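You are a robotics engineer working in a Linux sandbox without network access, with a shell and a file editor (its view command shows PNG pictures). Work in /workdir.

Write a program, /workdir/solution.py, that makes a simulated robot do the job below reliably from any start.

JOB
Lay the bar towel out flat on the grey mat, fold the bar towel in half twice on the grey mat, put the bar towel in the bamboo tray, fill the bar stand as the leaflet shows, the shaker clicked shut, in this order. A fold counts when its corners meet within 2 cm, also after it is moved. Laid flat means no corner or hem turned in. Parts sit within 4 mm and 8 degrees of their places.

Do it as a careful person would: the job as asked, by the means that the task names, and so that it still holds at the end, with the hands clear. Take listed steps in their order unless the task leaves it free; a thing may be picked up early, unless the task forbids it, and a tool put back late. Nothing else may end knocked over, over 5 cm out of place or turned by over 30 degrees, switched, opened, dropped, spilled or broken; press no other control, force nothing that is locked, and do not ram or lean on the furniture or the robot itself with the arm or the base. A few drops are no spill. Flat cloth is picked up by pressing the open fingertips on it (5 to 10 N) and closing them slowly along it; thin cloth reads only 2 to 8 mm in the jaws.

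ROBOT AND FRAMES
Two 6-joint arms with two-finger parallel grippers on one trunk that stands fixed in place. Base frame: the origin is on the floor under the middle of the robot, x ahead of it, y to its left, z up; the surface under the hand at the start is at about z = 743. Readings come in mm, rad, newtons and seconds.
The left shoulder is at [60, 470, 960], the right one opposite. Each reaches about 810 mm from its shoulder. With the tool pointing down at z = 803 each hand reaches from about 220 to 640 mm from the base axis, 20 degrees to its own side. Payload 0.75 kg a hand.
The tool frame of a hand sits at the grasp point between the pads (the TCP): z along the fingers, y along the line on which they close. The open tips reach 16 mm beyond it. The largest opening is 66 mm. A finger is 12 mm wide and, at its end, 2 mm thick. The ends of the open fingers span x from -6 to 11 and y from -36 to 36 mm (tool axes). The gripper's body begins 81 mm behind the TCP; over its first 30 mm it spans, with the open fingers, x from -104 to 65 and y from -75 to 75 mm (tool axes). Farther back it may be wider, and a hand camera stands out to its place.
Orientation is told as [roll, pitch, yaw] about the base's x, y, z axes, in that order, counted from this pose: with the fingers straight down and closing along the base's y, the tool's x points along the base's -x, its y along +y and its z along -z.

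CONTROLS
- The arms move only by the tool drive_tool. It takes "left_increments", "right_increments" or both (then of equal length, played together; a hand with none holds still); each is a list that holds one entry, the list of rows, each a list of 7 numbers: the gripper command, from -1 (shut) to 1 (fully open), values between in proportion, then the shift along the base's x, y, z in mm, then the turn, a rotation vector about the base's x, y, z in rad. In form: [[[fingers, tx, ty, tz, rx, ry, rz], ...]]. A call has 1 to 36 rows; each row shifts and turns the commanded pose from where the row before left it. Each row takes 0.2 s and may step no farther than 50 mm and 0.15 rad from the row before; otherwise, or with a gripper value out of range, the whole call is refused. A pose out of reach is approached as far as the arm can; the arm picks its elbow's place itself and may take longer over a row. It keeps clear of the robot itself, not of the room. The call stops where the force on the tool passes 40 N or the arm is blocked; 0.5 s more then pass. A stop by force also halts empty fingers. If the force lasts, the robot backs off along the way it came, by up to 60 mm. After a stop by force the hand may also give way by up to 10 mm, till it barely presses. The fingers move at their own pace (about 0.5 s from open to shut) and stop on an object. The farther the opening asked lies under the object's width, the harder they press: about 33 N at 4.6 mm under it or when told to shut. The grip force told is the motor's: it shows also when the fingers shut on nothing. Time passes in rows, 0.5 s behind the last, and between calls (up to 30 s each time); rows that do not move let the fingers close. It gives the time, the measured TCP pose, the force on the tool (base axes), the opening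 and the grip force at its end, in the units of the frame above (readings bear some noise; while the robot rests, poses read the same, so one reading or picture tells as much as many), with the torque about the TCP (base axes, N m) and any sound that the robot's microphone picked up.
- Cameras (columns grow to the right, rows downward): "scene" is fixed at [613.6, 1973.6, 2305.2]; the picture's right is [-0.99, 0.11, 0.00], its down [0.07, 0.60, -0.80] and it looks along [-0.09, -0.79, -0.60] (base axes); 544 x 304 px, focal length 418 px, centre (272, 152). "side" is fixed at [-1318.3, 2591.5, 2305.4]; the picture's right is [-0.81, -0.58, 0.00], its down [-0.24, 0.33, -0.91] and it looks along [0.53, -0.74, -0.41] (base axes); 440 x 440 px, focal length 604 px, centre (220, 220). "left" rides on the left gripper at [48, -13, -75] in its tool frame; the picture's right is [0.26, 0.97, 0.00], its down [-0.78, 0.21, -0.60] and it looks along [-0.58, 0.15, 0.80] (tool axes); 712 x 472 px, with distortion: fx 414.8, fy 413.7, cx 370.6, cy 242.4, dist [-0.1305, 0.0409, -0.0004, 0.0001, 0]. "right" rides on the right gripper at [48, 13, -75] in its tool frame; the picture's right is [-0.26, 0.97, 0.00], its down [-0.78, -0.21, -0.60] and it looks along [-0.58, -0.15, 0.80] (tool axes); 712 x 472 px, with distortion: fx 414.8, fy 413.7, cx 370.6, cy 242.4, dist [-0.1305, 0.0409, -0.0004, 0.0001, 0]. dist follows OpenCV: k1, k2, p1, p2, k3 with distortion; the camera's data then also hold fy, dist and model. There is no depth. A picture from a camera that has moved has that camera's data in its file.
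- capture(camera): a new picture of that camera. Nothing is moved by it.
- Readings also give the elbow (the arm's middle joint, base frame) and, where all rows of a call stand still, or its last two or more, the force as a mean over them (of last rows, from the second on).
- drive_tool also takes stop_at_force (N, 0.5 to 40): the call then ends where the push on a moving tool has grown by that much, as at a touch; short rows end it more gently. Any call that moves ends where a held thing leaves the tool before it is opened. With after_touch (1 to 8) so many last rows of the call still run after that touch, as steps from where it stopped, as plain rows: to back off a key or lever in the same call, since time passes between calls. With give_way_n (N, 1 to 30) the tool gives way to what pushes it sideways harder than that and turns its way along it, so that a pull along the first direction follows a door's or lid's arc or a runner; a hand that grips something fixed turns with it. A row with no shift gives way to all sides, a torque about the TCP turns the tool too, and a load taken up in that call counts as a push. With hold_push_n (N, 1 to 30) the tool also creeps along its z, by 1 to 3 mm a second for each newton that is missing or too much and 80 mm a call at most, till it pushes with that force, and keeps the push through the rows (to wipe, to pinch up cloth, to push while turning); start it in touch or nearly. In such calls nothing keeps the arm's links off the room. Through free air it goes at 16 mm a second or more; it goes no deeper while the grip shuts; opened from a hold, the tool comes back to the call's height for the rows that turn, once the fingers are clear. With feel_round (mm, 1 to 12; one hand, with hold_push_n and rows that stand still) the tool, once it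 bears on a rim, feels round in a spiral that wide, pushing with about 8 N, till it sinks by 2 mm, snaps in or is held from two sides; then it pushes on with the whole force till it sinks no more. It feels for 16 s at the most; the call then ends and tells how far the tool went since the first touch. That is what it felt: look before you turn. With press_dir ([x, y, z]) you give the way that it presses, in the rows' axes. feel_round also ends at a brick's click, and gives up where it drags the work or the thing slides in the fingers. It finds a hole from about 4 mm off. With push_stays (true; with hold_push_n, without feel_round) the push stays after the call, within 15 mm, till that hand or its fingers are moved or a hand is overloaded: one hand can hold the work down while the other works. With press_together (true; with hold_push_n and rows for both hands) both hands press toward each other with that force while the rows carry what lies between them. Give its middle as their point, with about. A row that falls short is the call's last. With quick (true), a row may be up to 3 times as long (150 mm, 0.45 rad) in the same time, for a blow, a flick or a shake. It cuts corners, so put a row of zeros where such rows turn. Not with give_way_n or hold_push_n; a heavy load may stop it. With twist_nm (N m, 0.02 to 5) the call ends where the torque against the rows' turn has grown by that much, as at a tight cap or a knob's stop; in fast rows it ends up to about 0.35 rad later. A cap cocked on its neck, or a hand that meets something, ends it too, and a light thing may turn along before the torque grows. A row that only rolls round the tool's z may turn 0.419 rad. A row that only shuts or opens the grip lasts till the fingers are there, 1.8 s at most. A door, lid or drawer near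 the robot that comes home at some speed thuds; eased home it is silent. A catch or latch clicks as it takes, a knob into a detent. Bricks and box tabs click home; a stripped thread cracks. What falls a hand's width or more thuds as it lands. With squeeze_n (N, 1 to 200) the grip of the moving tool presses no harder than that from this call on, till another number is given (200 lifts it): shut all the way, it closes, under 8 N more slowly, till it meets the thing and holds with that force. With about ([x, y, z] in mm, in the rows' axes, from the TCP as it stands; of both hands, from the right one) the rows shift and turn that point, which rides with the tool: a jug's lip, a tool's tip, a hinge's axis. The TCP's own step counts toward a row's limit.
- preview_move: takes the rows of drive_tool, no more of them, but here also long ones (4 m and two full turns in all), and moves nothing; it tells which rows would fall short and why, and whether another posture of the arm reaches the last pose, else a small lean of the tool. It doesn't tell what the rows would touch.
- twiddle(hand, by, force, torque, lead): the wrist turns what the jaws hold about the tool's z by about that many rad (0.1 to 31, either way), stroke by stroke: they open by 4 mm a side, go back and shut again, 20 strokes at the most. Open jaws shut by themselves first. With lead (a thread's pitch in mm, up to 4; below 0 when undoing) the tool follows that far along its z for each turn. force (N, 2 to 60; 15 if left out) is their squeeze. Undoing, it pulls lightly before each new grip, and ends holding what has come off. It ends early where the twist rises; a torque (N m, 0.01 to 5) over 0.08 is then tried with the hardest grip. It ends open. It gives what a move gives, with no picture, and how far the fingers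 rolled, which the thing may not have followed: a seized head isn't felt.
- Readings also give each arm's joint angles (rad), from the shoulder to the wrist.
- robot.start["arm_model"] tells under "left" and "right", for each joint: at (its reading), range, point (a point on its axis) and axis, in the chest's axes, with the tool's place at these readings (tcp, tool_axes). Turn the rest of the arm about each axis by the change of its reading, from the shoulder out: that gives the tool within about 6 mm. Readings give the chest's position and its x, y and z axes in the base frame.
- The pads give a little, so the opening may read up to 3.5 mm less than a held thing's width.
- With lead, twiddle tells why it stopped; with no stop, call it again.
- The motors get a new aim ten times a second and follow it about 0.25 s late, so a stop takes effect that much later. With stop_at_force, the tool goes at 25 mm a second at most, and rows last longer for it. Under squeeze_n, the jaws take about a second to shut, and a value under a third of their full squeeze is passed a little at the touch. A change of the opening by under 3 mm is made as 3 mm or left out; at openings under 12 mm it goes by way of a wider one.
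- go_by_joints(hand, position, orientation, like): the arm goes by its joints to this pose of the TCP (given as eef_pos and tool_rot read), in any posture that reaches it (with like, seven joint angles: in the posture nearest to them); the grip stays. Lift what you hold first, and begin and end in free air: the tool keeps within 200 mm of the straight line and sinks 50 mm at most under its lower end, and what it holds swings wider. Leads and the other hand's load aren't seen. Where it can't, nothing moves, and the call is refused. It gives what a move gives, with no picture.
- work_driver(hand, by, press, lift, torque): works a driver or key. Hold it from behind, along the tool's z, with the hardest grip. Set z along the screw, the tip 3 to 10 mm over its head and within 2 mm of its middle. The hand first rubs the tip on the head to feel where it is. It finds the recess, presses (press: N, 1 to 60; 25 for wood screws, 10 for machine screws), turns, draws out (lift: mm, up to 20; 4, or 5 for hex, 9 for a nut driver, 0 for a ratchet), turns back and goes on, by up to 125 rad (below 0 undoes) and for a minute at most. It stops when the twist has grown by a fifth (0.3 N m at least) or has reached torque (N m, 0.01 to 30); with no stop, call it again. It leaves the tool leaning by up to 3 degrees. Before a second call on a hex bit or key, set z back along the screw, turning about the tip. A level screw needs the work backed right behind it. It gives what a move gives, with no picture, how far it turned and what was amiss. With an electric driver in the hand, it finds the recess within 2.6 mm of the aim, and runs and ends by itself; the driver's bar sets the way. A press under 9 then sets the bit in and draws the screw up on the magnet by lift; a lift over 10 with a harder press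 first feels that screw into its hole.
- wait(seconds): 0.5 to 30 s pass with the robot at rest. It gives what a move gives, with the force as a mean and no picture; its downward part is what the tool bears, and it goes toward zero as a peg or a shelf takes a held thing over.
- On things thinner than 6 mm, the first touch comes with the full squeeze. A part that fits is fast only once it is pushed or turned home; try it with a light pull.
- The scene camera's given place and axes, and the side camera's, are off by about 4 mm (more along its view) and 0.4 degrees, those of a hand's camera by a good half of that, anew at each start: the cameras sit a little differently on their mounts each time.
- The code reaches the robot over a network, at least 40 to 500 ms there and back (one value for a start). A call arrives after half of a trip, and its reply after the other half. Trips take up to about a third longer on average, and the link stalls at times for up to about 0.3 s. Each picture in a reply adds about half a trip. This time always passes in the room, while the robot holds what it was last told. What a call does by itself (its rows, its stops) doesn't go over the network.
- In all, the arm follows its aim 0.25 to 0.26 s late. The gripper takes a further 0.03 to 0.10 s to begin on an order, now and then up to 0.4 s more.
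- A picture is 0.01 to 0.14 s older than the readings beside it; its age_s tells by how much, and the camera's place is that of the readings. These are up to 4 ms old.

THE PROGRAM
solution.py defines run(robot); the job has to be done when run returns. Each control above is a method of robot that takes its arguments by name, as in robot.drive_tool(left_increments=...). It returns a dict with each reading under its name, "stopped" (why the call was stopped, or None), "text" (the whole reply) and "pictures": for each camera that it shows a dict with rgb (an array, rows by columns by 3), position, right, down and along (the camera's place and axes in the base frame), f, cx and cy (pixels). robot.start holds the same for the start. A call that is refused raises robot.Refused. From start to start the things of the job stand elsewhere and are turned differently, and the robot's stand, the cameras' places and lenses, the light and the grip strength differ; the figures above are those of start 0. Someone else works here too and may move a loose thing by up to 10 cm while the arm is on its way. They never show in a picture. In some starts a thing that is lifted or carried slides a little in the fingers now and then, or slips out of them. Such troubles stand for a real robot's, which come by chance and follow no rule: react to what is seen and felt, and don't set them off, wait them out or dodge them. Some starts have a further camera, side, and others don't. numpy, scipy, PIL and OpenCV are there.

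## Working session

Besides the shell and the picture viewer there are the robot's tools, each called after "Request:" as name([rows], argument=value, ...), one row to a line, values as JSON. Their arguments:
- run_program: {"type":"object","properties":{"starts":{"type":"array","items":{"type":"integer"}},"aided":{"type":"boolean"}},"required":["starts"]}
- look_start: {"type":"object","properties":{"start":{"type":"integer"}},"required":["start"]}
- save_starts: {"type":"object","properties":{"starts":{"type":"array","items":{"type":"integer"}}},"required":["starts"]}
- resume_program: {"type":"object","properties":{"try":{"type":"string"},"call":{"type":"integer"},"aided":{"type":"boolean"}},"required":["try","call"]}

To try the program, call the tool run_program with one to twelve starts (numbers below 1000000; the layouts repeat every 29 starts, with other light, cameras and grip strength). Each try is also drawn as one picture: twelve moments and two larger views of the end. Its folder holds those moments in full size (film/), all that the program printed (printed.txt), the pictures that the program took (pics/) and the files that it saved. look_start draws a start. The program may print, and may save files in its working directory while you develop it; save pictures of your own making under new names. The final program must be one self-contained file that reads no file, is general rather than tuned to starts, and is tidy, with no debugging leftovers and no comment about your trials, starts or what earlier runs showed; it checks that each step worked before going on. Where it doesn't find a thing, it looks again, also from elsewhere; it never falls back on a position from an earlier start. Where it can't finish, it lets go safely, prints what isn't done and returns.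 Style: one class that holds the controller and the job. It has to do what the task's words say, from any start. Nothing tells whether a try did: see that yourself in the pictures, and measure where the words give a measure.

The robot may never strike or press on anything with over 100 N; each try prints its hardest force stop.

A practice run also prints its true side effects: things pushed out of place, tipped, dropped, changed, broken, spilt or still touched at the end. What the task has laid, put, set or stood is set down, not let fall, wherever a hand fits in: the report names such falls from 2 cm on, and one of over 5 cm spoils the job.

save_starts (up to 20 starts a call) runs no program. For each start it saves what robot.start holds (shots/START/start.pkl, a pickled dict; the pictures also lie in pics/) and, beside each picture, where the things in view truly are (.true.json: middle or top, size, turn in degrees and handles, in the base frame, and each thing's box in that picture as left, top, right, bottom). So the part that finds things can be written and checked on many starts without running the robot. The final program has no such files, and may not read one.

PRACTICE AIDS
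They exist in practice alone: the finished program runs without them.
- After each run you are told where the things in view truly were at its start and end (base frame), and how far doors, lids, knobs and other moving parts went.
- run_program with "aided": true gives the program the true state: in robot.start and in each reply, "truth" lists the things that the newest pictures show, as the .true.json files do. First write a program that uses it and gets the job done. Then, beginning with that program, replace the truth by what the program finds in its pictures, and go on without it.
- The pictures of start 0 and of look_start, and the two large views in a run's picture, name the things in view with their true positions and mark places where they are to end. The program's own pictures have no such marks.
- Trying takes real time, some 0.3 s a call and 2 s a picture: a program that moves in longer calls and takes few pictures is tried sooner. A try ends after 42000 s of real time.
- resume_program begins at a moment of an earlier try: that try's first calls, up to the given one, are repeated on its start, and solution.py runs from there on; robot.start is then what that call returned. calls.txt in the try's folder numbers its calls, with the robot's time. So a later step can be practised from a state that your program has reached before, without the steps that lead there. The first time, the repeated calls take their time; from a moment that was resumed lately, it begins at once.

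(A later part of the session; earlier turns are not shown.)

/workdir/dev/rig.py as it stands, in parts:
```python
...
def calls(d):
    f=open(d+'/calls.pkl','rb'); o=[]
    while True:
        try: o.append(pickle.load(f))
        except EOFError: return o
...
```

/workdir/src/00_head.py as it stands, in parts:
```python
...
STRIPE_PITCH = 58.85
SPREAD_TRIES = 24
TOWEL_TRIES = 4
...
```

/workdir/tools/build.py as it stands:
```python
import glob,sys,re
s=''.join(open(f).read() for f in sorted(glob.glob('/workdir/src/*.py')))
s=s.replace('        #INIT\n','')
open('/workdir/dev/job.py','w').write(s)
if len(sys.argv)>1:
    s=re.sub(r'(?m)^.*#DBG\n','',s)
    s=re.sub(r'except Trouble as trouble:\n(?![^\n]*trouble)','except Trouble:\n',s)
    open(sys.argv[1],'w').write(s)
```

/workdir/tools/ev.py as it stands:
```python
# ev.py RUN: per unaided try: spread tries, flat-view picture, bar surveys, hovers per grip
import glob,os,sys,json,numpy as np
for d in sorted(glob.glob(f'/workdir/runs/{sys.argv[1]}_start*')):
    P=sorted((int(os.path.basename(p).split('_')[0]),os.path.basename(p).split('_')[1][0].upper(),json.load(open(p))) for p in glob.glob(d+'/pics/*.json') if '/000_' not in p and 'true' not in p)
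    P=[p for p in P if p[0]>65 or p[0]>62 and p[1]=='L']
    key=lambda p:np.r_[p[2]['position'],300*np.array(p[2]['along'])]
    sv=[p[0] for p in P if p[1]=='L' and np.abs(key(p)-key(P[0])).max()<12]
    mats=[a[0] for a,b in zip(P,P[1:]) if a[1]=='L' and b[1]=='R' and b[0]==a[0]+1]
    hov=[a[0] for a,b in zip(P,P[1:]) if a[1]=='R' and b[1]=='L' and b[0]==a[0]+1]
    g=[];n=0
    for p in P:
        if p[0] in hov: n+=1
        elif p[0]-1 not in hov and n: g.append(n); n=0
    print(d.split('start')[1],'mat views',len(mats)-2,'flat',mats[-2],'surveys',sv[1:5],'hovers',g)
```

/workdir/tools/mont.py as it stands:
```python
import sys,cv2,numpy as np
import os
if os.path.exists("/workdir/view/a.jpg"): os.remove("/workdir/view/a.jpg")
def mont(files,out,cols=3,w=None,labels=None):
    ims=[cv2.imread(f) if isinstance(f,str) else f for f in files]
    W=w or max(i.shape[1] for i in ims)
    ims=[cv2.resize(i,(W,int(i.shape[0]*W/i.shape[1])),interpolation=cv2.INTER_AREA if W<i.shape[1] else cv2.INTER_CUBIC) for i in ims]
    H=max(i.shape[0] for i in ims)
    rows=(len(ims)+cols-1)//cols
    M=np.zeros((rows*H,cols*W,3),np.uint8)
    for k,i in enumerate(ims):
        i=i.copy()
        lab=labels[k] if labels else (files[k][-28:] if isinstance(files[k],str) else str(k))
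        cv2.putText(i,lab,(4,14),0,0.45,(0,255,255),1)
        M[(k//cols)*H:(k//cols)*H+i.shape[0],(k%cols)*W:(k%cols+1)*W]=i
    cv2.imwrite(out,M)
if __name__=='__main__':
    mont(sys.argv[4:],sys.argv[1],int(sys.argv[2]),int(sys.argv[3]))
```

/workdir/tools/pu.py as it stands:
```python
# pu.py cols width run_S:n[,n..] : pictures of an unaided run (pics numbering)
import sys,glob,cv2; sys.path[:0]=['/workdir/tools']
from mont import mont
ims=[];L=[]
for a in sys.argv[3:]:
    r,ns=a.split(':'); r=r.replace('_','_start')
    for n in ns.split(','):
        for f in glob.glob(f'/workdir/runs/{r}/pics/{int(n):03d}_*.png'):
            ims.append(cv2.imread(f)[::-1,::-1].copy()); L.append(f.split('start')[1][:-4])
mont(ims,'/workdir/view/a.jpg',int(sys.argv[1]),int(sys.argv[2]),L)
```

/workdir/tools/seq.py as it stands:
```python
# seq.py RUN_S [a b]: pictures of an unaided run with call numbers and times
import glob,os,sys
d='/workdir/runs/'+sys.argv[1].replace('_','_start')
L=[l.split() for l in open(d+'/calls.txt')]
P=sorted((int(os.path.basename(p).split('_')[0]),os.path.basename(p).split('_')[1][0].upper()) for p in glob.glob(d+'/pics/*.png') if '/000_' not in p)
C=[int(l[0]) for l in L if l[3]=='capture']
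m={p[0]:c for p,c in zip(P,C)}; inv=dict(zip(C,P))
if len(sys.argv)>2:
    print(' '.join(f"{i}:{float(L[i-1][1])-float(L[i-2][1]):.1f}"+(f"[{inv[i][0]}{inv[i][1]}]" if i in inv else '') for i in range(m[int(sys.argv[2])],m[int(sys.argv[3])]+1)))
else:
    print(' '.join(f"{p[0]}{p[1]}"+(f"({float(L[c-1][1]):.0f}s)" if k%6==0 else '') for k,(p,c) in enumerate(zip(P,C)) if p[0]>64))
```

```bash
cd /workdir && cat > /tmp/a.py <<'E'
import pickle,glob,numpy as np
np.set_printoptions(precision=1,suppress=True)
T={}
for f in sorted(glob.glob('data/hov_*.pkl')):
    d=f[9:-4]; L=pickle.load(open(f,'rb'))
    g=open(f'runs/{d}/calls.pkl','rb'); st=None
    fs=glob.glob(f'runs/{d}/v/*')
    S=[]
    for v in sorted(fs)[-40:]:
        o=pickle.load(open(v,'rb'))
        tr=o.get('truth') if isinstance(o,dict) else None
        if d.endswith('215') and v==sorted(fs)[-1]: print(type(o),list(o)[:30] if isinstance(o,dict) else None, str(tr)[:400])
    break
E
python3 /tmp/a.py; grep -n "def off" -A5 -r dev/*.py | head -12;  grep -n "def tr\b" -A5 -r dev/*.py | head
```

```text
<class 'dict'> ['position', 'right', 'down', 'along', 'f', 'cx', 'cy', 'fy', 'dist', 'model', 'age_s', 'hand', 'joints', 'gap', 'torque', 'tool', 'eye', 'axes', 'png', 'truth'] {'bar towel': {'name': 'bar towel', 'centre': [343.0, -415.0, 750.0], 'corners': [[401.0, -318.0, 750.0], [266.0, -329.0, 747.0], [277.0, -511.0, 760.0], [410.0, -509.0, 756.0]], 'top_z': 763.0, 'own_corners': [[402.0, -326.0, 749.0], [403.0, -324.0, 747.0], [403.0, -328.0, 752.0], [401.0, -318.0, 750.0]], 'lies_open': 0.26}, 'grey mat': {'name': 'grey mat', 'top': [406.0, 20.0, 743.0], 'size': [4
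dev/drybar.py:17:    def off(s,*a): return ''
dev/drybar.py-18-    def foot(s,n): return s.parts[n]
dev/drybar.py-19-    def tr(s,n): return {'yaw':0,'centre':[0,0,0]}
dev/drybar.py-20-    def gap(s,h): return max(s.opening[h],grip_width(s.cur)) if h=='left' and s.opening[h]>0 and s.cur else s.opening[h]
dev/drybar.py-21-    def force(s,h): return np.array([0,0,10.0*(s.floor is not None and placed(s.pose('left'),s.floor[0])[2]<s.floor[1])])
dev/drybar.py-22-    def lower(s,point,target,gate,least):
dev/drybar.py:19:    def tr(s,n): return {'yaw':0,'centre':[0,0,0]}
dev/drybar.py-20-    def gap(s,h): return max(s.opening[h],grip_width(s.cur)) if h=='left' and s.opening[h]>0 and s.cur else s.opening[h]
dev/drybar.py-21-    def force(s,h): return np.array([0,0,10.0*(s.floor is not None and placed(s.pose('left'),s.floor[0])[2]<s.floor[1])])
dev/drybar.py-22-    def lower(s,point,target,gate,least):
dev/drybar.py-23-        s.floor=(point,target[2]+1) if least<0 else None
dev/drybar.py-24-        try: return super().lower(point,target,gate,least)
```

```bash
cd /workdir && cat > /tmp/a.py <<'E'
import pickle,glob,re,numpy as np
np.set_printoptions(precision=1,suppress=True)
R={}
for f in sorted(glob.glob('data/hov_*.pkl')):
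    d=f[9:-4]; L=pickle.load(open(f,'rb')); txt=open(f'runs/{d}/out.txt').read()
    for n,e in L.items():
        m=re.search(r'MARK held'+n+r'.*?\[(\d+)\] held .*?\].*?\] \S+ \[(.*?)\]',txt,re.S)
        if not m: continue
        k=int(m.group(1)); off=np.array(m.group(2).split(),float)
        v=min(glob.glob(f'runs/{d}/v/*'),key=lambda p:abs(int(p.split('/')[-1][:4])-k))
        t=pickle.load(open(v,'rb'))['truth']['bamboo bar stand']
        al={"tin":-74.7,"jigger":-8.2,"bottle":43.9,"muddler":89.3}[n]
        seat=np.r_[t['centre'][:2],770]+al*np.array([np.cos(e['yaw']),np.sin(e['yaw']),0])
        A=e['A']; R.setdefault(n,[]).append(np.r_[A@(e['seat']-seat-off),A@(e['refit']-seat-off),A@off,e['n']])
        if n=='jigger' and e['n']>1: print(d,e['n'],'rel',A@(e['seat']-seat-off),'refit rel',A@(e['refit']-seat-off),'part',A@off,'q %.2f lean %.1f'%(e['q'],e['lean']),'stand dir',(A@[np.cos(e['yaw']),np.sin(e['yaw']),0])[:2])
for n,r in R.items():
    r=np.array(r); print(n,len(r),'mean',r.mean(0),'sd',r.std(0))
E
python3 /tmp/a.py
```

```text
121_start216 4 rel [-0.1  0.3 -0.6] refit rel [-1.2 -0.2 -0.5] part [ 1.4  0.9 -1.4] q 0.35 lean 0.0 stand dir [-1.  0.]
121_start217 2 rel [-0.7 -8.4 -5.3] refit rel [-0.6 -8.8 -5.5] part [-1.1  1.   1.5] q 0.36 lean 0.0 stand dir [-1.  0.]
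121_start222 4 rel [ 1.9 -1.4 -0.1] refit rel [ 0.5 -1.9  0.1] part [1.4 0.1 0.1] q 0.37 lean 0.0 stand dir [-1.  0.]
121_start232 11 rel [ 0.4  1.6 -4.5] refit rel [ 0.8  1.  -4.8] part [0.3 0.3 2.1] q 0.35 lean 0.0 stand dir [-1.   0.1]
124_start269 3 rel [ 8.6 16.2  0.5] refit rel [ 5.2 11.9 -0.4] part [-2.1 -3.8  1. ] q 0.87 lean 0.1 stand dir [-0.  1.]
tin 23 mean [-0.9  1.3 -1.7 -0.1  1.5 -1.7  0.3 -0.7  0.3  1. ] sd [6.2 2.5 0.7 6.5 2.5 0.8 0.8 0.6 1.2 0. ]
jigger 23 mean [ 1.7  0.6 -1.5  1.5  0.4 -1.4 -0.  -0.2 -0.6  1.8] sd [3.  6.4 1.3 2.7 6.2 1.3 0.9 1.2 1.2 2.2]
bottle 23 mean [-0.4  0.3 -1.3 -0.3  0.4 -1.3  0.4 -0.1 -0.9  1. ] sd [4.5 5.3 0.7 4.5 5.2 0.7 1.  1.1 1.2 0. ]
muddler 23 mean [-0.6 -0.2 -1.7 -0.5 -0.2 -1.7  0.5  0.  -0.3  1. ] sd [4.5 5.4 0.7 4.4 5.3 0.6 0.8 1.1 1.2 0. ]
```

```bash
cd /workdir && cat > /tmp/b.py <<'E'
import glob,os,sys,json,numpy as np
rows=[]
for d in sorted(sum([glob.glob(f'/workdir/runs/{r}_start*') for r in (121,122,124,125,127,128,133,134)],[])):
    P=sorted((int(os.path.basename(p).split('_')[0]),os.path.basename(p).split('_')[1][0].upper(),p) for p in glob.glob(d+'/pics/*.json') if '/000_' not in p and 'true' not in p)
    hov=[(i,a,b) for i,(a,b) in enumerate(zip(P,P[1:])) if a[1]=='R' and b[1]=='L' and b[0]==a[0]+1]
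    G=[]
    for h in hov:
        if G and h[0]==G[-1][-1][0]+2: G[-1].append(h)
        else: G.append([h])
    if len(G)<6: continue
    r,l=(json.load(open(p[2])) for p in G[3][0][1:]); t=json.load(open(G[0][0][2][2]))
    ang=lambda v:np.degrees(np.arctan2(v[1],v[0]))
    tcp=lambda c:np.array(c['position'])+np.array(c['along'])*90-np.array(c['down'])*5
    h=ang(l['along'])-14.5; w=lambda a:(a+180)%360-180
    rows.append((round(w(h-ang(r['along']))),round(w(h-ang(tcp(t)-tcp(l)))),round(w(h)),len(G[3]),d.split('/')[-1].replace('start','')))
print('rel side, rel shaker, heading, tries')
print(' '.join(f"{a}/{b}:{n}" for a,b,h,n,d in sorted(rows)))
print([(d,h,n) for a,b,h,n,d in rows if n>2])
E
python3 /tmp/b.py
```

```text
rel side, rel shaker, heading, tries
-176/3:1 -176/6:7 -165/85:3 -165/86:7 -161/5:5 -160/4:2 -160/89:10 -147/-2:1 -145/-2:2 -133/9:1 -129/11:1 -128/-2:1 -128/0:1 -128/0:1 -123/9:1 -123/10:1 -123/10:4 -77/-5:1 -75/-5:1 -69/-166:1 -69/-153:1 -69/179:1 -19/-3:1 -19/-1:1 0/-42:10 1/-4:1 1/-3:1 2/0:1 3/0:2 4/-41:1 4/-38:1 5/-1:1 7/1:1 7/2:1 7/2:1 7/4:2 8/2:2 9/1:1 11/2:1 15/-2:4 15/-1:2 15/2:1 16/-9:1 16/-9:1 17/5:1 17/7:1 22/-3:1 22/-3:1 22/1:1 22/1:1 26/-5:1 26/4:1 27/0:1 27/3:1 27/3:1 29/-2:1 29/-1:1 29/0:4 29/1:1 30/0:1 31/-4:4 36/-1:1 36/1:1 36/4:5 38/3:1 38/6:1 51/4:1 56/1:1 56/3:1 56/4:1 57/9:1 58/10:1 68/-31:4 115/15:1 119/19:1 124/26:1 175/0:1 175/0:2 175/3:1 176/5:1
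[('121_222', -55, 4), ('121_232', -111, 7), ('122_240', -103, 7), ('122_244', 90, 4), ('124_269', -103, 3), ('125_24', -88, 5), ('128_316', 90, 4), ('133_293', 143, 4), ('133_296', 93, 4), ('133_298', -99, 10), ('133_299', 65, 10), ('133_307', 109, 5)]
```

```bash
cd /workdir && sed -i 's/^SPREAD_TRIES = 24/SPREAD_TRIES = 40/' src/00_head.py && python3 tools/build.py solution.py && diff fallback_133.py solution.py; cp solution.py fallback_135.py; grep -nE "open\(|pickle|truth|imwrite|self\.say|self\.mark|#DBG|print\(" solution.py
```

```text
56c56
< SPREAD_TRIES = 24
---
> SPREAD_TRIES = 40
2124:            print(f"Not done: {', and '.join(undone)}, because {trouble}.")
```

Request:
run_program(starts=[344,345,346,347,319,320,321,322,323,324,325,326])

```text
start 344: the program ran to its end; ended at 778 s after 445 calls; force stops 0; side effects: none; picture: runs/135_start344/film.png
truly, at the start (base frame, mm): bar towel middle [639.0, -472.0, 761.0], its own corners [[679.0, -528.0, 741.0], [739.0, -476.0, 741.0], [736.0, -483.0, 783.0], [557.0, -556.0, 741.0]], 22% lying open; grey mat top [456.0, -30.0, 743.0], turned -90.0 degrees; towel tray top [387.0, -461.0, 746.0], turned -96.0 degrees; bamboo bar stand middle [622.0, 312.0, 755.0], turned 100.0 degrees; gold shaker tin middle [319.0, 497.0, 790.0], turned 68.0 degrees; gold jigger middle [323.0, 312.0, 777.0], turned 29.0 degrees; small bitters bottle middle [398.0, 406.0, 785.0], turned 91.0 degrees; wooden muddler middle [474.0, 429.0, 802.0], turned -66.0 degrees; gold strainer dome middle [436.0, 327.0, 764.0], turned -121.0 degrees; gold shaker cap middle [316.0, 241.0, 751.0], turned 71.0 degrees; bamboo tray middle [387.0, -461.0, 751.0], turned -96.0 degrees
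truly, at the end (base frame, mm): bar towel middle [382.0, -473.0, 750.0], its own corners [[453.0, -390.0, 749.0], [451.0, -392.0, 747.0], [453.0, -388.0, 753.0], [453.0, -385.0, 750.0]], 26% lying open; grey mat top [456.0, -30.0, 743.0], turned -90.0 degrees; towel tray top [387.0, -461.0, 746.0], turned -96.0 degrees; bamboo bar stand middle [622.0, 312.0, 755.0], turned 100.0 degrees; gold shaker tin middle [635.0, 238.0, 798.0], turned 39.0 degrees; gold jigger middle [624.0, 305.0, 785.0], turned 1.0 degrees; small bitters bottle middle [615.0, 355.0, 793.0], turned 99.0 degrees; wooden muddler middle [606.0, 398.0, 810.0], turned -131.0 degrees; gold strainer dome middle [635.0, 238.0, 865.0], turned 164.0 degrees; gold shaker cap middle [635.0, 238.0, 887.0], turned 4.0 degrees; bamboo tray middle [387.0, -461.0, 751.0], turned -96.0 degrees

start 345: the program ran to its end; ended at 895 s after 473 calls; force stops 0; side effects: none; picture: runs/135_start345/film.png
truly, at the start (base frame, mm): bar towel middle [583.0, -332.0, 757.0], its own corners [[587.0, -361.0, 742.0], [672.0, -291.0, 741.0], [683.0, -330.0, 771.0], [513.0, -438.0, 741.0]], 24% lying open; grey mat top [406.0, 20.0, 743.0], turned -90.0 degrees; towel tray top [355.0, -390.0, 746.0], turned -89.0 degrees; bamboo bar stand middle [499.0, 367.0, 755.0], turned -88.0 degrees; gold shaker tin middle [595.0, 367.0, 790.0], turned 167.0 degrees; gold jigger middle [338.0, 327.0, 777.0], turned -5.0 degrees; small bitters bottle middle [266.0, 292.0, 785.0], turned 110.0 degrees; wooden muddler middle [271.0, 447.0, 802.0], turned -72.0 degrees; gold strainer dome middle [369.0, 509.0, 764.0], turned 104.0 degrees; gold shaker cap middle [242.0, 544.0, 751.0], turned 141.0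 degrees; bamboo tray middle [355.0, -390.0, 751.0], turned -89.0 degrees; leaflet middle [756.0, 345.0, 873.0], turned -93.0 degrees
truly, at the end (base frame, mm): bar towel middle [356.0, -406.0, 749.0], its own corners [[421.0, -317.0, 749.0], [422.0, -317.0, 747.0], [422.0, -318.0, 751.0], [422.0, -318.0, 749.0]], 25% lying open; grey mat top [406.0, 20.0, 743.0], turned -90.0 degrees; towel tray top [355.0, -391.0, 746.0], turned -89.0 degrees; bamboo bar stand middle [499.0, 367.0, 755.0], turned -88.0 degrees; gold shaker tin middle [497.0, 440.0, 798.0], turned 174.0 degrees; gold jigger middle [500.0, 374.0, 785.0], turned 92.0 degrees; small bitters bottle middle [500.0, 323.0, 793.0], turned -85.0 degrees; wooden muddler middle [503.0, 277.0, 810.0], turned -144.0 degrees; gold strainer dome middle [497.0, 440.0, 865.0], turned -174.0 degrees; gold shaker cap middle [497.0, 440.0, 887.0], turned -25.0 degrees; bamboo tray middle [355.0, -391.0, 751.0], turned -89.0 degrees

start 346: the program ran to its end; ended at 828 s after 458 calls; force stops 0; side effects: none; picture: runs/135_start346/film.png
truly, at the start (base frame, mm): bar towel middle [675.0, -385.0, 763.0], its own corners [[684.0, -454.0, 741.0], [767.0, -410.0, 741.0], [673.0, -338.0, 749.0], [566.0, -418.0, 741.0]], 18% lying open; grey mat top [456.0, -30.0, 743.0], turned -90.0 degrees; towel tray top [388.0, -416.0, 746.0], turned -87.0 degrees; bamboo bar stand middle [588.0, 288.0, 755.0], turned 174.0 degrees; gold shaker tin middle [561.0, 410.0, 790.0], turned -69.0 degrees; gold jigger middle [268.0, 340.0, 777.0], turned -138.0 degrees; small bitters bottle middle [458.0, 463.0, 785.0], turned 46.0 degrees; wooden muddler middle [296.0, 410.0, 802.0], turned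 -82.0 degrees; gold strainer dome middle [363.0, 240.0, 764.0], turned -176.0 degrees; bamboo tray middle [388.0, -416.0, 751.0], turned -87.0 degrees
truly, at the end (base frame, mm): bar towel middle [387.0, -417.0, 749.0], its own corners [[440.0, -319.0, 748.0], [439.0, -322.0, 747.0], [443.0, -324.0, 751.0], [444.0, -322.0, 749.0]], 26% lying open; grey mat top [456.0, -30.0, 743.0], turned -90.0 degrees; towel tray top [388.0, -416.0, 746.0], turned -87.0 degrees; bamboo bar stand middle [588.0, 288.0, 755.0], turned 174.0 degrees; gold shaker tin middle [663.0, 280.0, 798.0], turned -86.0 degrees; gold jigger middle [596.0, 286.0, 785.0], turned 174.0 degrees; small bitters bottle middle [545.0, 293.0, 793.0], turned 174.0 degrees; wooden muddler middle [500.0, 296.0, 810.0], turned -81.0 degrees; gold strainer dome middle [663.0, 280.0, 865.0], turned 174.0 degrees; gold shaker cap middle [663.0, 280.0, 887.0], turned -18.0 degrees; bamboo tray middle [388.0, -416.0, 751.0], turned -87.0 degrees

start 347: the program ran to its end; ended at 751 s after 466 calls; force stops 0; side effects: none; picture: runs/135_start347/film.png
truly, at the start (base frame, mm): bar towel middle [645.0, -415.0, 763.0], its own corners [[697.0, -470.0, 744.0], [743.0, -400.0, 741.0], [672.0, -352.0, 777.0], [599.0, -512.0, 741.0]], 19% lying open; grey mat top [456.0, -30.0, 743.0], turned -90.0 degrees; towel tray top [369.0, -432.0, 746.0], turned -90.0 degrees; bamboo bar stand middle [639.0, 357.0, 755.0], turned 101.0 degrees; gold shaker tin middle [515.0, 344.0, 790.0], turned -74.0 degrees; gold jigger middle [291.0, 331.0, 777.0], turned 54.0 degrees; small bitters bottle middle [341.0, 462.0, 785.0], turned 74.0 degrees; wooden muddler middle [410.0, 386.0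, 802.0], turned -125.0 degrees; gold strainer dome middle [408.0, 265.0, 764.0], turned -71.0 degrees; gold shaker cap middle [332.0, 402.0, 751.0], turned 48.0 degrees; bamboo tray middle [369.0, -432.0, 751.0], turned -90.0 degrees
truly, at the end (base frame, mm): bar towel middle [363.0, -441.0, 750.0], its own corners [[425.0, -352.0, 748.0], [426.0, -353.0, 747.0], [422.0, -350.0, 751.0], [423.0, -344.0, 749.0]], 26% lying open; grey mat top [456.0, -30.0, 743.0], turned -90.0 degrees; towel tray top [369.0, -435.0, 746.0], turned -90.0 degrees; bamboo bar stand middle [639.0, 356.0, 755.0], turned 101.0 degrees; gold shaker tin middle [655.0, 284.0, 798.0], turned -117.0 degrees; gold jigger middle [640.0, 350.0, 785.0], turned 12.0 degrees; small bitters bottle middle [631.0, 399.0, 793.0], turned 101.0 degrees; wooden muddler middle [621.0, 444.0, 810.0], turned -174.0 degrees; gold strainer dome middle [655.0, 284.0, 865.0], turned -100.0 degrees; gold shaker cap middle [655.0, 284.0, 887.0], turned -3.0 degrees; bamboo tray middle [369.0, -435.0, 751.0], turned -90.0 degrees

start 319: the program ran to its end; ended at 743 s after 428 calls; force stops 0; side effects: none; picture: runs/135_start319/film.png
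truly, at the start (base frame, mm): bar towel middle [674.0, -397.0, 763.0], its own corners [[721.0, -451.0, 752.0], [776.0, -385.0, 743.0], [745.0, -347.0, 758.0], [612.0, -490.0, 741.0]], 19% lying open; grey mat top [456.0, -30.0, 743.0], turned -90.0 degrees; towel tray top [392.0, -413.0, 746.0], turned -86.0 degrees; bamboo bar stand middle [597.0, 416.0, 755.0], turned 65.0 degrees; gold shaker tin middle [389.0, 514.0, 790.0], turned -4.0 degrees; gold jigger middle [357.0, 265.0, 777.0], turned -46.0 degrees; small bitters bottle middle [382.0, 429.0, 785.0], turned 95.0 degrees; wooden muddler middle [327.0, 443.0, 802.0], turned -121.0 degrees; gold strainer dome middle [447.0, 260.0, 764.0], turned -162.0 degrees; gold shaker cap middle [418.0, 361.0, 751.0], turned 12.0 degrees; bamboo tray middle [392.0, -413.0, 751.0], turned -86.0 degrees
truly, at the end (base frame, mm): bar towel middle [388.0, -414.0, 749.0], its own corners [[445.0, -318.0, 749.0], [445.0, -319.0, 747.0], [441.0, -320.0, 755.0], [443.0, -318.0, 750.0]], 26% lying open; grey mat top [456.0, -30.0, 743.0], turned -90.0 degrees; towel tray top [392.0, -413.0, 746.0], turned -86.0 degrees; bamboo bar stand middle [597.0, 416.0, 755.0], turned 65.0 degrees; gold shaker tin middle [566.0, 350.0, 798.0], turned -16.0 degrees; gold jigger middle [593.0, 407.0, 785.0], turned -123.0 degrees; small bitters bottle middle [616.0, 455.0, 793.0], turned 64.0 degrees; wooden muddler middle [635.0, 496.0, 810.0], turned -74.0 degrees; gold strainer dome middle [566.0, 350.0, 865.0], turned -144.0 degrees; bamboo tray middle [392.0, -413.0, 751.0], turned -86.0 degrees

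start 320: the program ran to its end; ended at 829 s after 426 calls; force stops 0; side effects: none; picture: runs/135_start320/film.png
truly, at the start (base frame, mm): bar towel middle [650.0, -393.0, 761.0], its own corners [[687.0, -448.0, 741.0], [747.0, -376.0, 745.0], [728.0, -349.0, 749.0], [567.0, -476.0, 741.0]], 19% lying open; grey mat top [456.0, -30.0, 743.0], turned -90.0 degrees; towel tray top [389.0, -443.0, 746.0], turned -94.0 degrees; bamboo bar stand middle [540.0, 317.0, 755.0], turned -4.0 degrees; gold shaker tin middle [551.0, 453.0, 790.0], turned -63.0 degrees; gold jigger middle [271.0, 284.0, 777.0], turned -27.0 degrees; small bitters bottle middle [371.0, 284.0, 785.0], turned 106.0 degrees; wooden muddler middle [351.0, 413.0, 802.0], turned -104.0 degrees; gold strainer dome middle [380.0, 490.0, 764.0], turned -163.0 degrees; gold shaker cap middle [298.0, 353.0, 751.0], turned 153.0 degrees; bamboo tray middle [389.0, -443.0, 751.0], turned -94.0 degrees
truly, at the end (base frame, mm): bar towel middle [391.0, -443.0, 750.0], its own corners [[459.0, -356.0, 748.0], [457.0, -358.0, 747.0], [461.0, -363.0, 752.0], [457.0, -350.0, 749.0]], 27% lying open; grey mat top [456.0, -30.0, 743.0], turned -90.0 degrees; towel tray top [388.0, -445.0, 746.0], turned -93.0 degrees; bamboo bar stand middle [541.0, 316.0, 755.0], turned -4.0 degrees; gold shaker tin middle [468.0, 323.0, 798.0], turned -80.0 degrees; gold jigger middle [534.0, 316.0, 785.0], turned -161.0 degrees; small bitters bottle middle [584.0, 314.0, 793.0], turned -4.0 degrees; wooden muddler middle [631.0, 310.0, 810.0], turned -98.0 degrees; gold strainer dome middle [468.0, 323.0, 865.0], turned -96.0 degrees; gold shaker cap middle [468.0, 323.0, 887.0], turned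 -140.0 degrees; bamboo tray middle [388.0, -445.0, 751.0], turned -93.0 degrees

start 321: the program ran to its end; ended at 1024 s after 602 calls; force stops 0; side effects: none; picture: runs/135_start321/film.png
truly, at the start (base frame, mm): bar towel middle [650.0, -303.0, 761.0], its own corners [[672.0, -366.0, 741.0], [760.0, -320.0, 753.0], [725.0, -247.0, 741.0], [558.0, -358.0, 741.0]], 18% lying open; grey mat top [456.0, 20.0, 743.0], turned -90.0 degrees; towel tray top [409.0, -406.0, 746.0], turned -90.0 degrees; bamboo bar stand middle [585.0, 359.0, 755.0], turned -103.0 degrees; gold shaker tin middle [473.0, 456.0, 790.0], turned 80.0 degrees; gold jigger middle [283.0, 460.0, 777.0], turned -109.0 degrees; small bitters bottle middle [424.0, 367.0, 785.0], turned -136.0 degrees; wooden muddler middle [399.0, 477.0, 802.0], turned -111.0 degrees; gold strainer dome middle [332.0, 303.0, 764.0], turned 111.0 degrees; gold shaker cap middle [343.0, 389.0, 751.0], turned 114.0 degrees
truly, at the end (base frame, mm): bar towel middle [417.0, -413.0, 750.0], its own corners [[487.0, -329.0, 749.0], [484.0, -334.0, 761.0], [484.0, -322.0, 747.0], [483.0, -325.0, 749.0]], 27% lying open; grey mat top [456.0, 20.0, 743.0], turned -90.0 degrees; towel tray top [409.0, -412.0, 746.0], turned -89.0 degrees; bamboo bar stand middle [586.0, 359.0, 755.0], turned -103.0 degrees; gold shaker tin middle [603.0, 432.0, 798.0], turned 74.0 degrees; gold jigger middle [587.0, 367.0, 785.0], turned -35.0 degrees; small bitters bottle middle [577.0, 316.0, 793.0], turned -101.0 degrees; wooden muddler middle [567.0, 272.0, 810.0], turned 153.0 degrees; gold strainer dome middle [603.0, 432.0, 865.0], turned 139.0 degrees; gold shaker cap middle [603.0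, 432.0, 887.0], turned 95.0 degrees; bamboo tray middle [409.0, -412.0, 751.0], turned -89.0 degrees

start 322: the program ran to its end; ended at 1225 s after 436 calls; force stops 0; side effects: none; picture: runs/135_start322/film.png
truly, at the start (base frame, mm): bar towel middle [665.0, -371.0, 761.0], its own corners [[697.0, -425.0, 742.0], [770.0, -352.0, 757.0], [742.0, -324.0, 757.0], [605.0, -469.0, 741.0]], 20% lying open; grey mat top [456.0, -30.0, 743.0], turned -90.0 degrees; towel tray top [378.0, -436.0, 746.0], turned -92.0 degrees; bamboo bar stand middle [557.0, 428.0, 755.0], turned -5.0 degrees; gold shaker tin middle [366.0, 462.0, 790.0], turned -98.0 degrees; gold jigger middle [291.0, 447.0, 777.0], turned -27.0 degrees; small bitters bottle middle [355.0, 279.0, 785.0], turned -124.0 degrees; wooden muddler middle [297.0, 386.0, 802.0], turned -73.0 degrees; gold strainer dome middle [438.0, 319.0, 764.0], turned -104.0 degrees; gold shaker cap middle [544.0, 309.0, 751.0], turned 163.0 degrees; bamboo tray middle [378.0, -436.0, 751.0], turned -92.0 degrees
truly, at the end (base frame, mm): bar towel middle [375.0, -439.0, 749.0], its own corners [[444.0, -349.0, 753.0], [442.0, -352.0, 747.0], [441.0, -360.0, 761.0], [438.0, -355.0, 763.0]], 26% lying open; grey mat top [456.0, -30.0, 743.0], turned -90.0 degrees; towel tray top [377.0, -440.0, 746.0], turned -92.0 degrees; bamboo bar stand middle [557.0, 428.0, 755.0], turned -5.0 degrees; gold shaker tin middle [342.0, 470.0, 767.0], turned -113.0 degrees; gold jigger middle [291.0, 447.0, 777.0], turned -27.0 degrees; small bitters bottle middle [355.0, 279.0, 785.0], turned -124.0 degrees; wooden muddler middle [297.0, 386.0, 802.0], turned -73.0 degrees; gold strainer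 dome middle [438.0, 319.0, 764.0], turned -104.0 degrees; gold shaker cap middle [544.0, 309.0, 751.0], turned 163.0 degrees; bamboo tray middle [377.0, -440.0, 751.0], turned -92.0 degrees
Not done: the bar stand is not filled, because the tin has fallen where it cannot be picked up.

start 323: the program ran to its end; ended at 757 s after 436 calls; force stops 0; side effects: none; picture: runs/135_start323/film.png
truly, at the start (base frame, mm): bar towel middle [574.0, -377.0, 762.0], its own corners [[602.0, -438.0, 741.0], [679.0, -386.0, 752.0], [619.0, -339.0, 783.0], [503.0, -465.0, 741.0]], 20% lying open; grey mat top [406.0, 20.0, 743.0], turned -90.0 degrees; towel tray top [351.0, -410.0, 746.0], turned -87.0 degrees; bamboo bar stand middle [532.0, 439.0, 755.0], turned -79.0 degrees; gold shaker tin middle [321.0, 516.0, 790.0], turned 97.0 degrees; gold jigger middle [304.0, 293.0, 777.0], turned -1.0 degrees; small bitters bottle middle [261.0, 349.0, 785.0], turned -117.0 degrees; wooden muddler middle [323.0, 364.0, 802.0], turned -93.0 degrees; gold strainer dome middle [423.0, 384.0, 764.0], turned 87.0 degrees; gold shaker cap middle [534.0, 273.0, 751.0], turned 31.0 degrees; bamboo tray middle [351.0, -410.0, 751.0], turned -87.0 degrees
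truly, at the end (base frame, mm): bar towel middle [347.0, -423.0, 750.0], its own corners [[406.0, -331.0, 748.0], [406.0, -333.0, 747.0], [406.0, -333.0, 752.0], [407.0, -328.0, 750.0]], 26% lying open; grey mat top [406.0, 20.0, 743.0], turned -90.0 degrees; towel tray top [351.0, -413.0, 746.0], turned -87.0 degrees; bamboo bar stand middle [532.0, 439.0, 755.0], turned -79.0 degrees; gold shaker tin middle [518.0, 511.0, 798.0], turned 97.0 degrees; gold jigger middle [529.0, 446.0, 785.0], turned 174.0 degrees; small bitters bottle middle [540.0, 394.0, 793.0], turned -78.0 degrees; wooden muddler middle [548.0, 351.0, 810.0], turned -147.0 degrees; gold strainer dome middle [518.0, 511.0, 865.0], turned 129.0 degrees; gold shaker cap middle [518.0, 511.0, 887.0], turned 114.0 degrees; bamboo tray middle [351.0, -413.0, 751.0], turned -87.0 degrees

start 324: the program ran to its end; ended at 914 s after 536 calls; force stops 0; side effects: none; picture: runs/135_start324/film.png
truly, at the start (base frame, mm): bar towel middle [648.0, -414.0, 763.0], its own corners [[668.0, -487.0, 741.0], [753.0, -436.0, 752.0], [682.0, -336.0, 747.0], [584.0, -461.0, 741.0]], 17% lying open; grey mat top [456.0, -30.0, 743.0], turned -90.0 degrees; towel tray top [393.0, -449.0, 746.0], turned -91.0 degrees; bamboo bar stand middle [605.0, 335.0, 755.0], turned 99.0 degrees; gold shaker tin middle [467.0, 451.0, 790.0], turned -12.0 degrees; gold jigger middle [337.0, 256.0, 777.0], turned -60.0 degrees; small bitters bottle middle [395.0, 447.0, 785.0], turned 121.0 degrees; wooden muddler middle [410.0, 381.0, 802.0], turned -84.0 degrees; gold strainer dome middle [499.0, 337.0, 764.0], turned -81.0 degrees; gold shaker cap middle [308.0, 390.0, 751.0], turned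 180.0 degrees; bamboo tray middle [393.0, -449.0, 751.0], turned -91.0 degrees
truly, at the end (base frame, mm): bar towel middle [404.0, -451.0, 750.0], its own corners [[466.0, -366.0, 755.0], [469.0, -362.0, 755.0], [469.0, -363.0, 749.0], [468.0, -364.0, 747.0]], 24% lying open; grey mat top [456.0, -30.0, 743.0], turned -90.0 degrees; towel tray top [393.0, -449.0, 746.0], turned -91.0 degrees; bamboo bar stand middle [605.0, 335.0, 755.0], turned 99.0 degrees; gold shaker tin middle [618.0, 262.0, 798.0], turned -54.0 degrees; gold jigger middle [605.0, 327.0, 785.0], turned -113.0 degrees; small bitters bottle middle [597.0, 378.0, 793.0], turned 98.0 degrees; wooden muddler middle [591.0, 423.0, 810.0], turned -149.0 degrees; gold strainer dome middle [618.0, 262.0, 865.0], turned -111.0 degrees; gold shaker cap middle [618.0, 262.0, 887.0], turned 125.0 degrees; bamboo tray middle [393.0, -449.0, 751.0], turned -91.0 degrees

start 325: the program ran to its end; ended at 758 s after 448 calls; force stops 0; side effects: none; picture: runs/135_start325/film.png
truly, at the start (base frame, mm): bar towel middle [617.0, -292.0, 762.0], its own corners [[663.0, -353.0, 744.0], [723.0, -285.0, 747.0], [682.0, -233.0, 741.0], [563.0, -387.0, 741.0]], 20% lying open; grey mat top [406.0, 20.0, 743.0], turned -90.0 degrees; towel tray top [324.0, -401.0, 746.0], turned -88.0 degrees; bamboo bar stand middle [582.0, 407.0, 755.0], turned -80.0 degrees; gold shaker tin middle [344.0, 326.0, 790.0], turned 48.0 degrees; gold jigger middle [258.0, 311.0, 777.0], turned 94.0 degrees; small bitters bottle middle [446.0, 416.0, 785.0], turned 11.0 degrees; wooden muddler middle [310.0, 413.0, 802.0], turned -106.0 degrees; gold strainer dome middle [389.0, 539.0,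 764.0], turned 156.0 degrees; gold shaker cap middle [480.0, 283.0, 751.0], turned 127.0 degrees; bamboo tray middle [324.0, -401.0, 751.0], turned -88.0 degrees
truly, at the end (base frame, mm): bar towel middle [315.0, -412.0, 749.0], its own corners [[374.0, -319.0, 749.0], [374.0, -317.0, 747.0], [374.0, -323.0, 757.0], [377.0, -321.0, 750.0]], 26% lying open; grey mat top [406.0, 20.0, 743.0], turned -90.0 degrees; towel tray top [323.0, -411.0, 746.0], turned -88.0 degrees; bamboo bar stand middle [582.0, 407.0, 755.0], turned -80.0 degrees; gold shaker tin middle [570.0, 480.0, 798.0], turned 72.0 degrees; gold jigger middle [581.0, 415.0, 785.0], turned -134.0 degrees; small bitters bottle middle [590.0, 363.0, 793.0], turned -79.0 degrees; wooden muddler middle [597.0, 318.0, 810.0], turned -172.0 degrees; gold strainer dome middle [570.0, 480.0, 865.0], turned 145.0 degrees; gold shaker cap middle [570.0, 480.0, 887.0], turned 155.0 degrees; bamboo tray middle [323.0, -411.0, 751.0], turned -88.0 degrees

start 326: the program ran to its end; ended at 683 s after 432 calls; force stops 0; side effects: none; picture: runs/135_start326/film.png
truly, at the start (base frame, mm): bar towel middle [628.0, -363.0, 759.0], its own corners [[649.0, -423.0, 741.0], [735.0, -376.0, 762.0], [731.0, -336.0, 753.0], [536.0, -448.0, 741.0]], 22% lying open; grey mat top [406.0, -30.0, 743.0], turned -90.0 degrees; towel tray top [331.0, -431.0, 746.0], turned -87.0 degrees; bamboo bar stand middle [560.0, 375.0, 755.0], turned -62.0 degrees; gold shaker tin middle [309.0, 459.0, 790.0], turned 8.0 degrees; gold jigger middle [305.0, 235.0, 777.0], turned 109.0 degrees; small bitters bottle middle [520.0, 221.0, 785.0], turned 57.0 degrees; wooden muddler middle [285.0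, 357.0, 802.0], turned -82.0 degrees; gold strainer dome middle [362.0, 344.0, 764.0], turned -34.0 degrees; gold shaker cap middle [275.0, 307.0, 751.0], turned -90.0 degrees; bamboo tray middle [331.0, -431.0, 751.0], turned -87.0 degrees
truly, at the end (base frame, mm): bar towel middle [336.0, -430.0, 749.0], its own corners [[401.0, -339.0, 748.0], [399.0, -342.0, 747.0], [401.0, -348.0, 751.0], [396.0, -332.0, 749.0]], 25% lying open; grey mat top [406.0, -30.0, 743.0], turned -90.0 degrees; towel tray top [331.0, -431.0, 746.0], turned -87.0 degrees; bamboo bar stand middle [561.0, 375.0, 755.0], turned -62.0 degrees; gold shaker tin middle [527.0, 440.0, 798.0], turned 2.0 degrees; gold jigger middle [558.0, 381.0, 785.0], turned -103.0 degrees; small bitters bottle middle [582.0, 335.0, 793.0], turned -61.0 degrees; wooden muddler middle [603.0, 296.0, 810.0], turned -109.0 degrees; gold strainer dome middle [527.0, 440.0, 865.0], turned 19.0 degrees; gold shaker cap middle [527.0, 440.0, 887.0], turned -139.0 degrees; bamboo tray middle [331.0, -431.0, 751.0], turned -87.0 degrees
```

```bash
cd /workdir; python3 tools/ev.py 135; python3 tools/seq.py 135_322 | cut -c150-520; python3 tools/seq.py 135_319 | tail -c 130
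```

```text
319 mat views 1 flat 150 surveys [224] hovers [1, 1, 1, 1, 1, 1]
320 mat views 1 flat 141 surveys [221] hovers [1, 1, 1, 1, 1, 1]
321 mat views 4 flat 306 surveys [379, 405] hovers [1, 1, 1, 1, 1, 1]
322 mat views 3 flat 235 surveys [308, 337, 352, 366] hovers []
323 mat views 1 flat 138 surveys [214] hovers [1, 1, 1, 2, 1, 1]
324 mat views 4 flat 273 surveys [344] hovers [1, 1, 1, 1, 1, 1]
325 mat views 1 flat 171 surveys [246] hovers [1, 1, 1, 1, 1, 1]
326 mat views 1 flat 137 surveys [213] hovers [1, 1, 1, 2, 1, 1]
344 mat views 1 flat 140 surveys [217] hovers [1, 3, 1, 1, 1, 1]
345 mat views 1 flat 144 surveys [219, 293] hovers [1, 1, 1, 1, 1, 1]
346 mat views 1 flat 140 surveys [218, 246] hovers [1, 2, 1, 1, 1, 1]
347 mat views 1 flat 152 surveys [228] hovers [1, 1, 1, 1, 1, 1, 1]
 206L 209R(334s) 211L 220R 235L 236R 238L 240R(385s) 242L 244R 272L 276L 284L 285R(495s) 288R 290R 301R 303R 305R 308L(551s) 311L 313L 315L 318L 320L 337L(624s) 340L 342L 344L 347L 352L 354L(683s) 356L 358L 361L 366L 368L 370L(741s) 372L 375L 380L 382L 384L 386L(799s) 389L 394L 396L 398L 400L 403L(888s) 408L 410L 412L 414L 417L 422L(952s) 424L 426L 428L 431L 436L 438L(
 325L 349L(563s) 351L 366R 367L 387L 389L 391L(619s) 393L 395L 398L 400L 414R 415L(663s) 433L 435L 437L 452R 453L 470L(731s) 472L
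```

```bash
cd /workdir && python3 tools/seq.py 135_322 320 337; python3 tools/seq.py 135_321 | grep -o "379L.*" | cut -c1-60;  python3 tools/seq.py 135_345 | grep -o "219L.*" | cut -c1-100; python3 tools/seq.py 135_346 | grep -o "218L.*" | cut -c1-60; python3 tools/pu.py 6 320 135_344:141 135_345:145 135_346:141 135_347:153 135_319:151 135_320:142 135_321:307 135_322:236 135_323:139 135_324:274 135_325:172 135_326:138 135_319:452 135_322:311,337,340,344,347
```

```text
277:0.4[320L] 278:1.4 279:1.7 280:1.2 281:1.1 282:1.0 283:1.1 284:1.0 285:1.0 286:2.1 287:2.0 288:4.0 289:1.8 290:1.5 291:1.0 292:1.1 293:3.2 294:0.4[337L]
379L(654s) 381L 383L 385L 387L 389L 405L(697s) 407L 409L 411
219L 221L 223L(401s) 225L 228L 230L 232L 234L 237L(452s) 239L 253R 254L 273L 275L 278L(501s) 293L 29
218L(392s) 220L 222L 224L 227L 229L 246L(440s) 248L 250L 252
```

View /workdir/view/a.jpg

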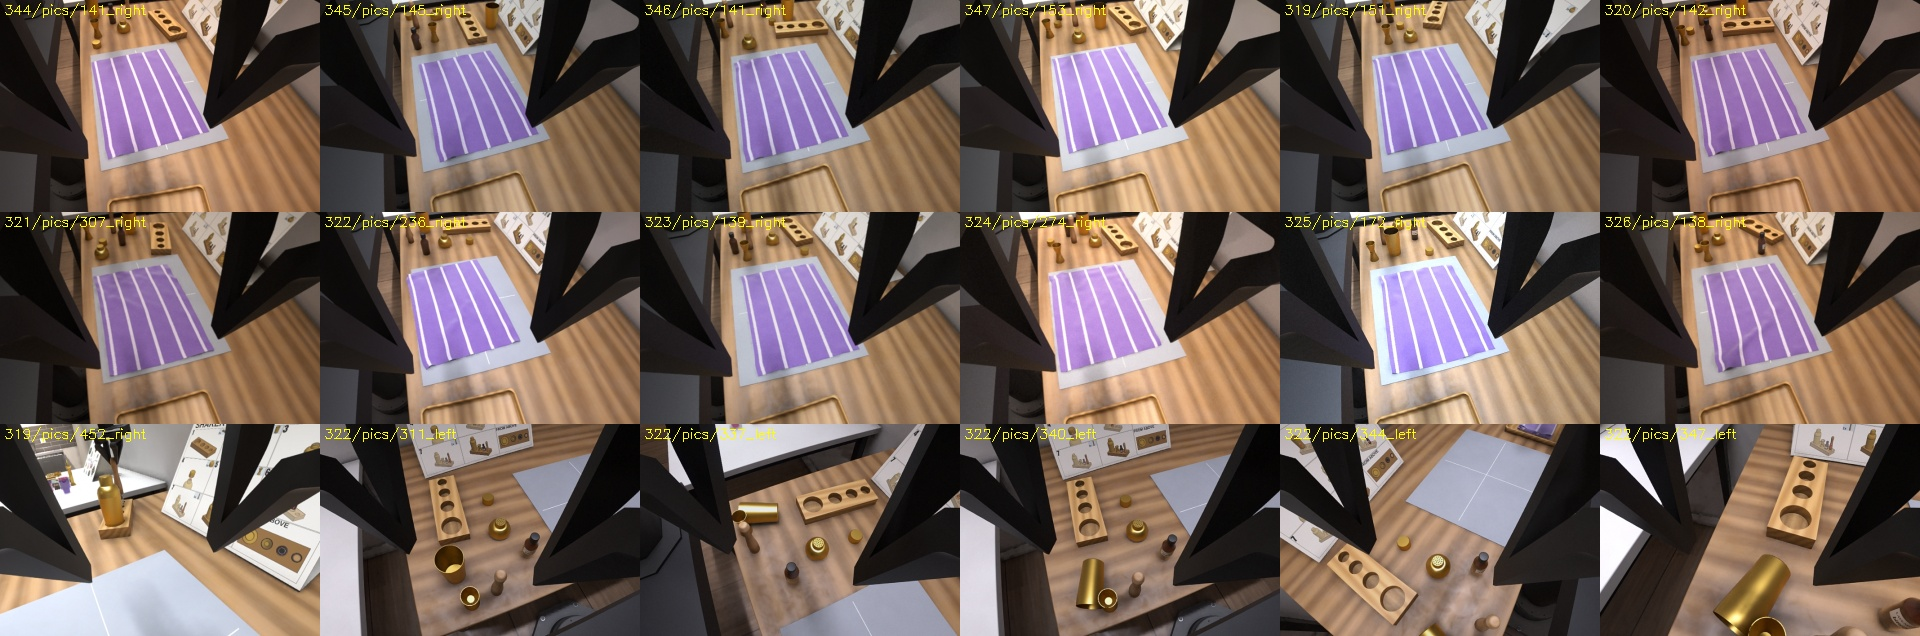

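```bash
cd /workdir
cp -r src src_135; cat dev/dryfall.py; grep -n "def grip_width" -A14 src/05_funcs.py; grep -n "def hand_shape" -A12 src/05_funcs.py
```

```text
from drybar import *
import collections
class DF(DryBar):
    def fit_fallen(s,v,n,p): return p,1
    def plan_raising(s,*a): s.plan=super().plan_raising(*a); return s.plan
    def stand_part(s,n,*a): Bartender.stand_part(s,n,*a); s.tilt=np.degrees(np.arccos(min(1,(s.pose('left')[1]@s.held[1])[2,2])))
    def grip_part(s,*a): super().grip_part(*a); s.inhand=True
    def release_part(s): s.inhand=False; super().release_part()
    def follow(s,tracks,**o):
        if s.inhand and 'left' in tracks:
            pts=np.concatenate([ring(*v)[0] for v in PROFILES[s.cur]])
            for q in tracks['left']:
                P=placed(s.true_pose('left',q),placed(s.held,pts))
                if P[:,2].min()>760: s.pw=min(s.pw,(round(s.room(P,[s.cur])),sys._getframe(1).f_code.co_name))
        return super().follow(tracks,**o)
Ls=real_layouts(); C=collections.Counter()
for k in range(int(sys.argv[1]),int(sys.argv[2])):
    r=np.random.default_rng(k); L=list(Ls.values())[k%len(Ls)]; b=DF(L,k); b.pw=(99,'')
    n=['tin','jigger','bottle','muddler'][r.integers(4)]
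    for m in list(GRIPS)[:list(GRIPS).index(n)]: b.parts[m]=b.seat(m); b.seated.append(m)
    H=PROFILES[n][-1,0]; R=PROFILES[n][:,1].max()
    while 1:
        mid=at_height(b.mat+[r.uniform(-220,190),r.uniform(200,570),0],740+R); h=r.uniform(0,6.28)
        if mid[0]>200 and b.room(at_height(mid,741)+np.linspace(-H/2,H/2,9)[:,None]*compass(h),[n])>R: break
    b.fallen=(mid-H/2*compass(h),turn(h*UP)@turn([0,np.pi/2,0])); b.parts[n]=b.fallen[0]; b.cur=n; b.plan=[0]; b.tilt=0
    try: b.raise_part(n); res='ok'
    except Trouble as e:
        fr=[f.name for f in traceback.extract_tb(e.__traceback__)][1:]; res='>'.join(fr)
    C[res]+=1
    if res!='ok' or b.log or b.worst[0]<4 or b.pw[0]<8: print(k,n,mid[:2].round(),'rel',round(np.degrees(wrap(h-b.outward('left',mid)))),res,np.degrees(b.plan).ravel().round(),b.worst,b.pw,b.log,flush=True)
print(C)
261:def grip_width(name):
262-    return 2 * np.interp(GRIPS[name][0] + 3, *PROFILES[name].T)
210:def hand_shape(opening):
211-    """Points on the fingers and on the front faces of the gripper's body and cameras, in the tool frame."""
212-    points = []
213-    for z in np.linspace(-81, 16, 15):
214-        low, high, thick = (np.interp(z, [-55, -12, 16], ends) for ends in ([-30, -12, -2], [30, 14, 9], [22, 13, 3]))
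215-        points += [(x, side * (opening / 2 + y), z) for x in np.linspace(low, high, 5) for y in (1.6 - z / 10, thick)
216-                   for side in (1, -1)]
217-    for low, high, half, z in ((-28, 28, 75, -81), (35, 68, 35, -72), (-110, -40, 25, -100)):
218-        points += [(x, y, z) for x in np.linspace(low, high, 6) for y in np.linspace(-half, half, half // 6 + 1)]
219-    return np.array(points)
220-
221-
222-def placed(pose, points):
```

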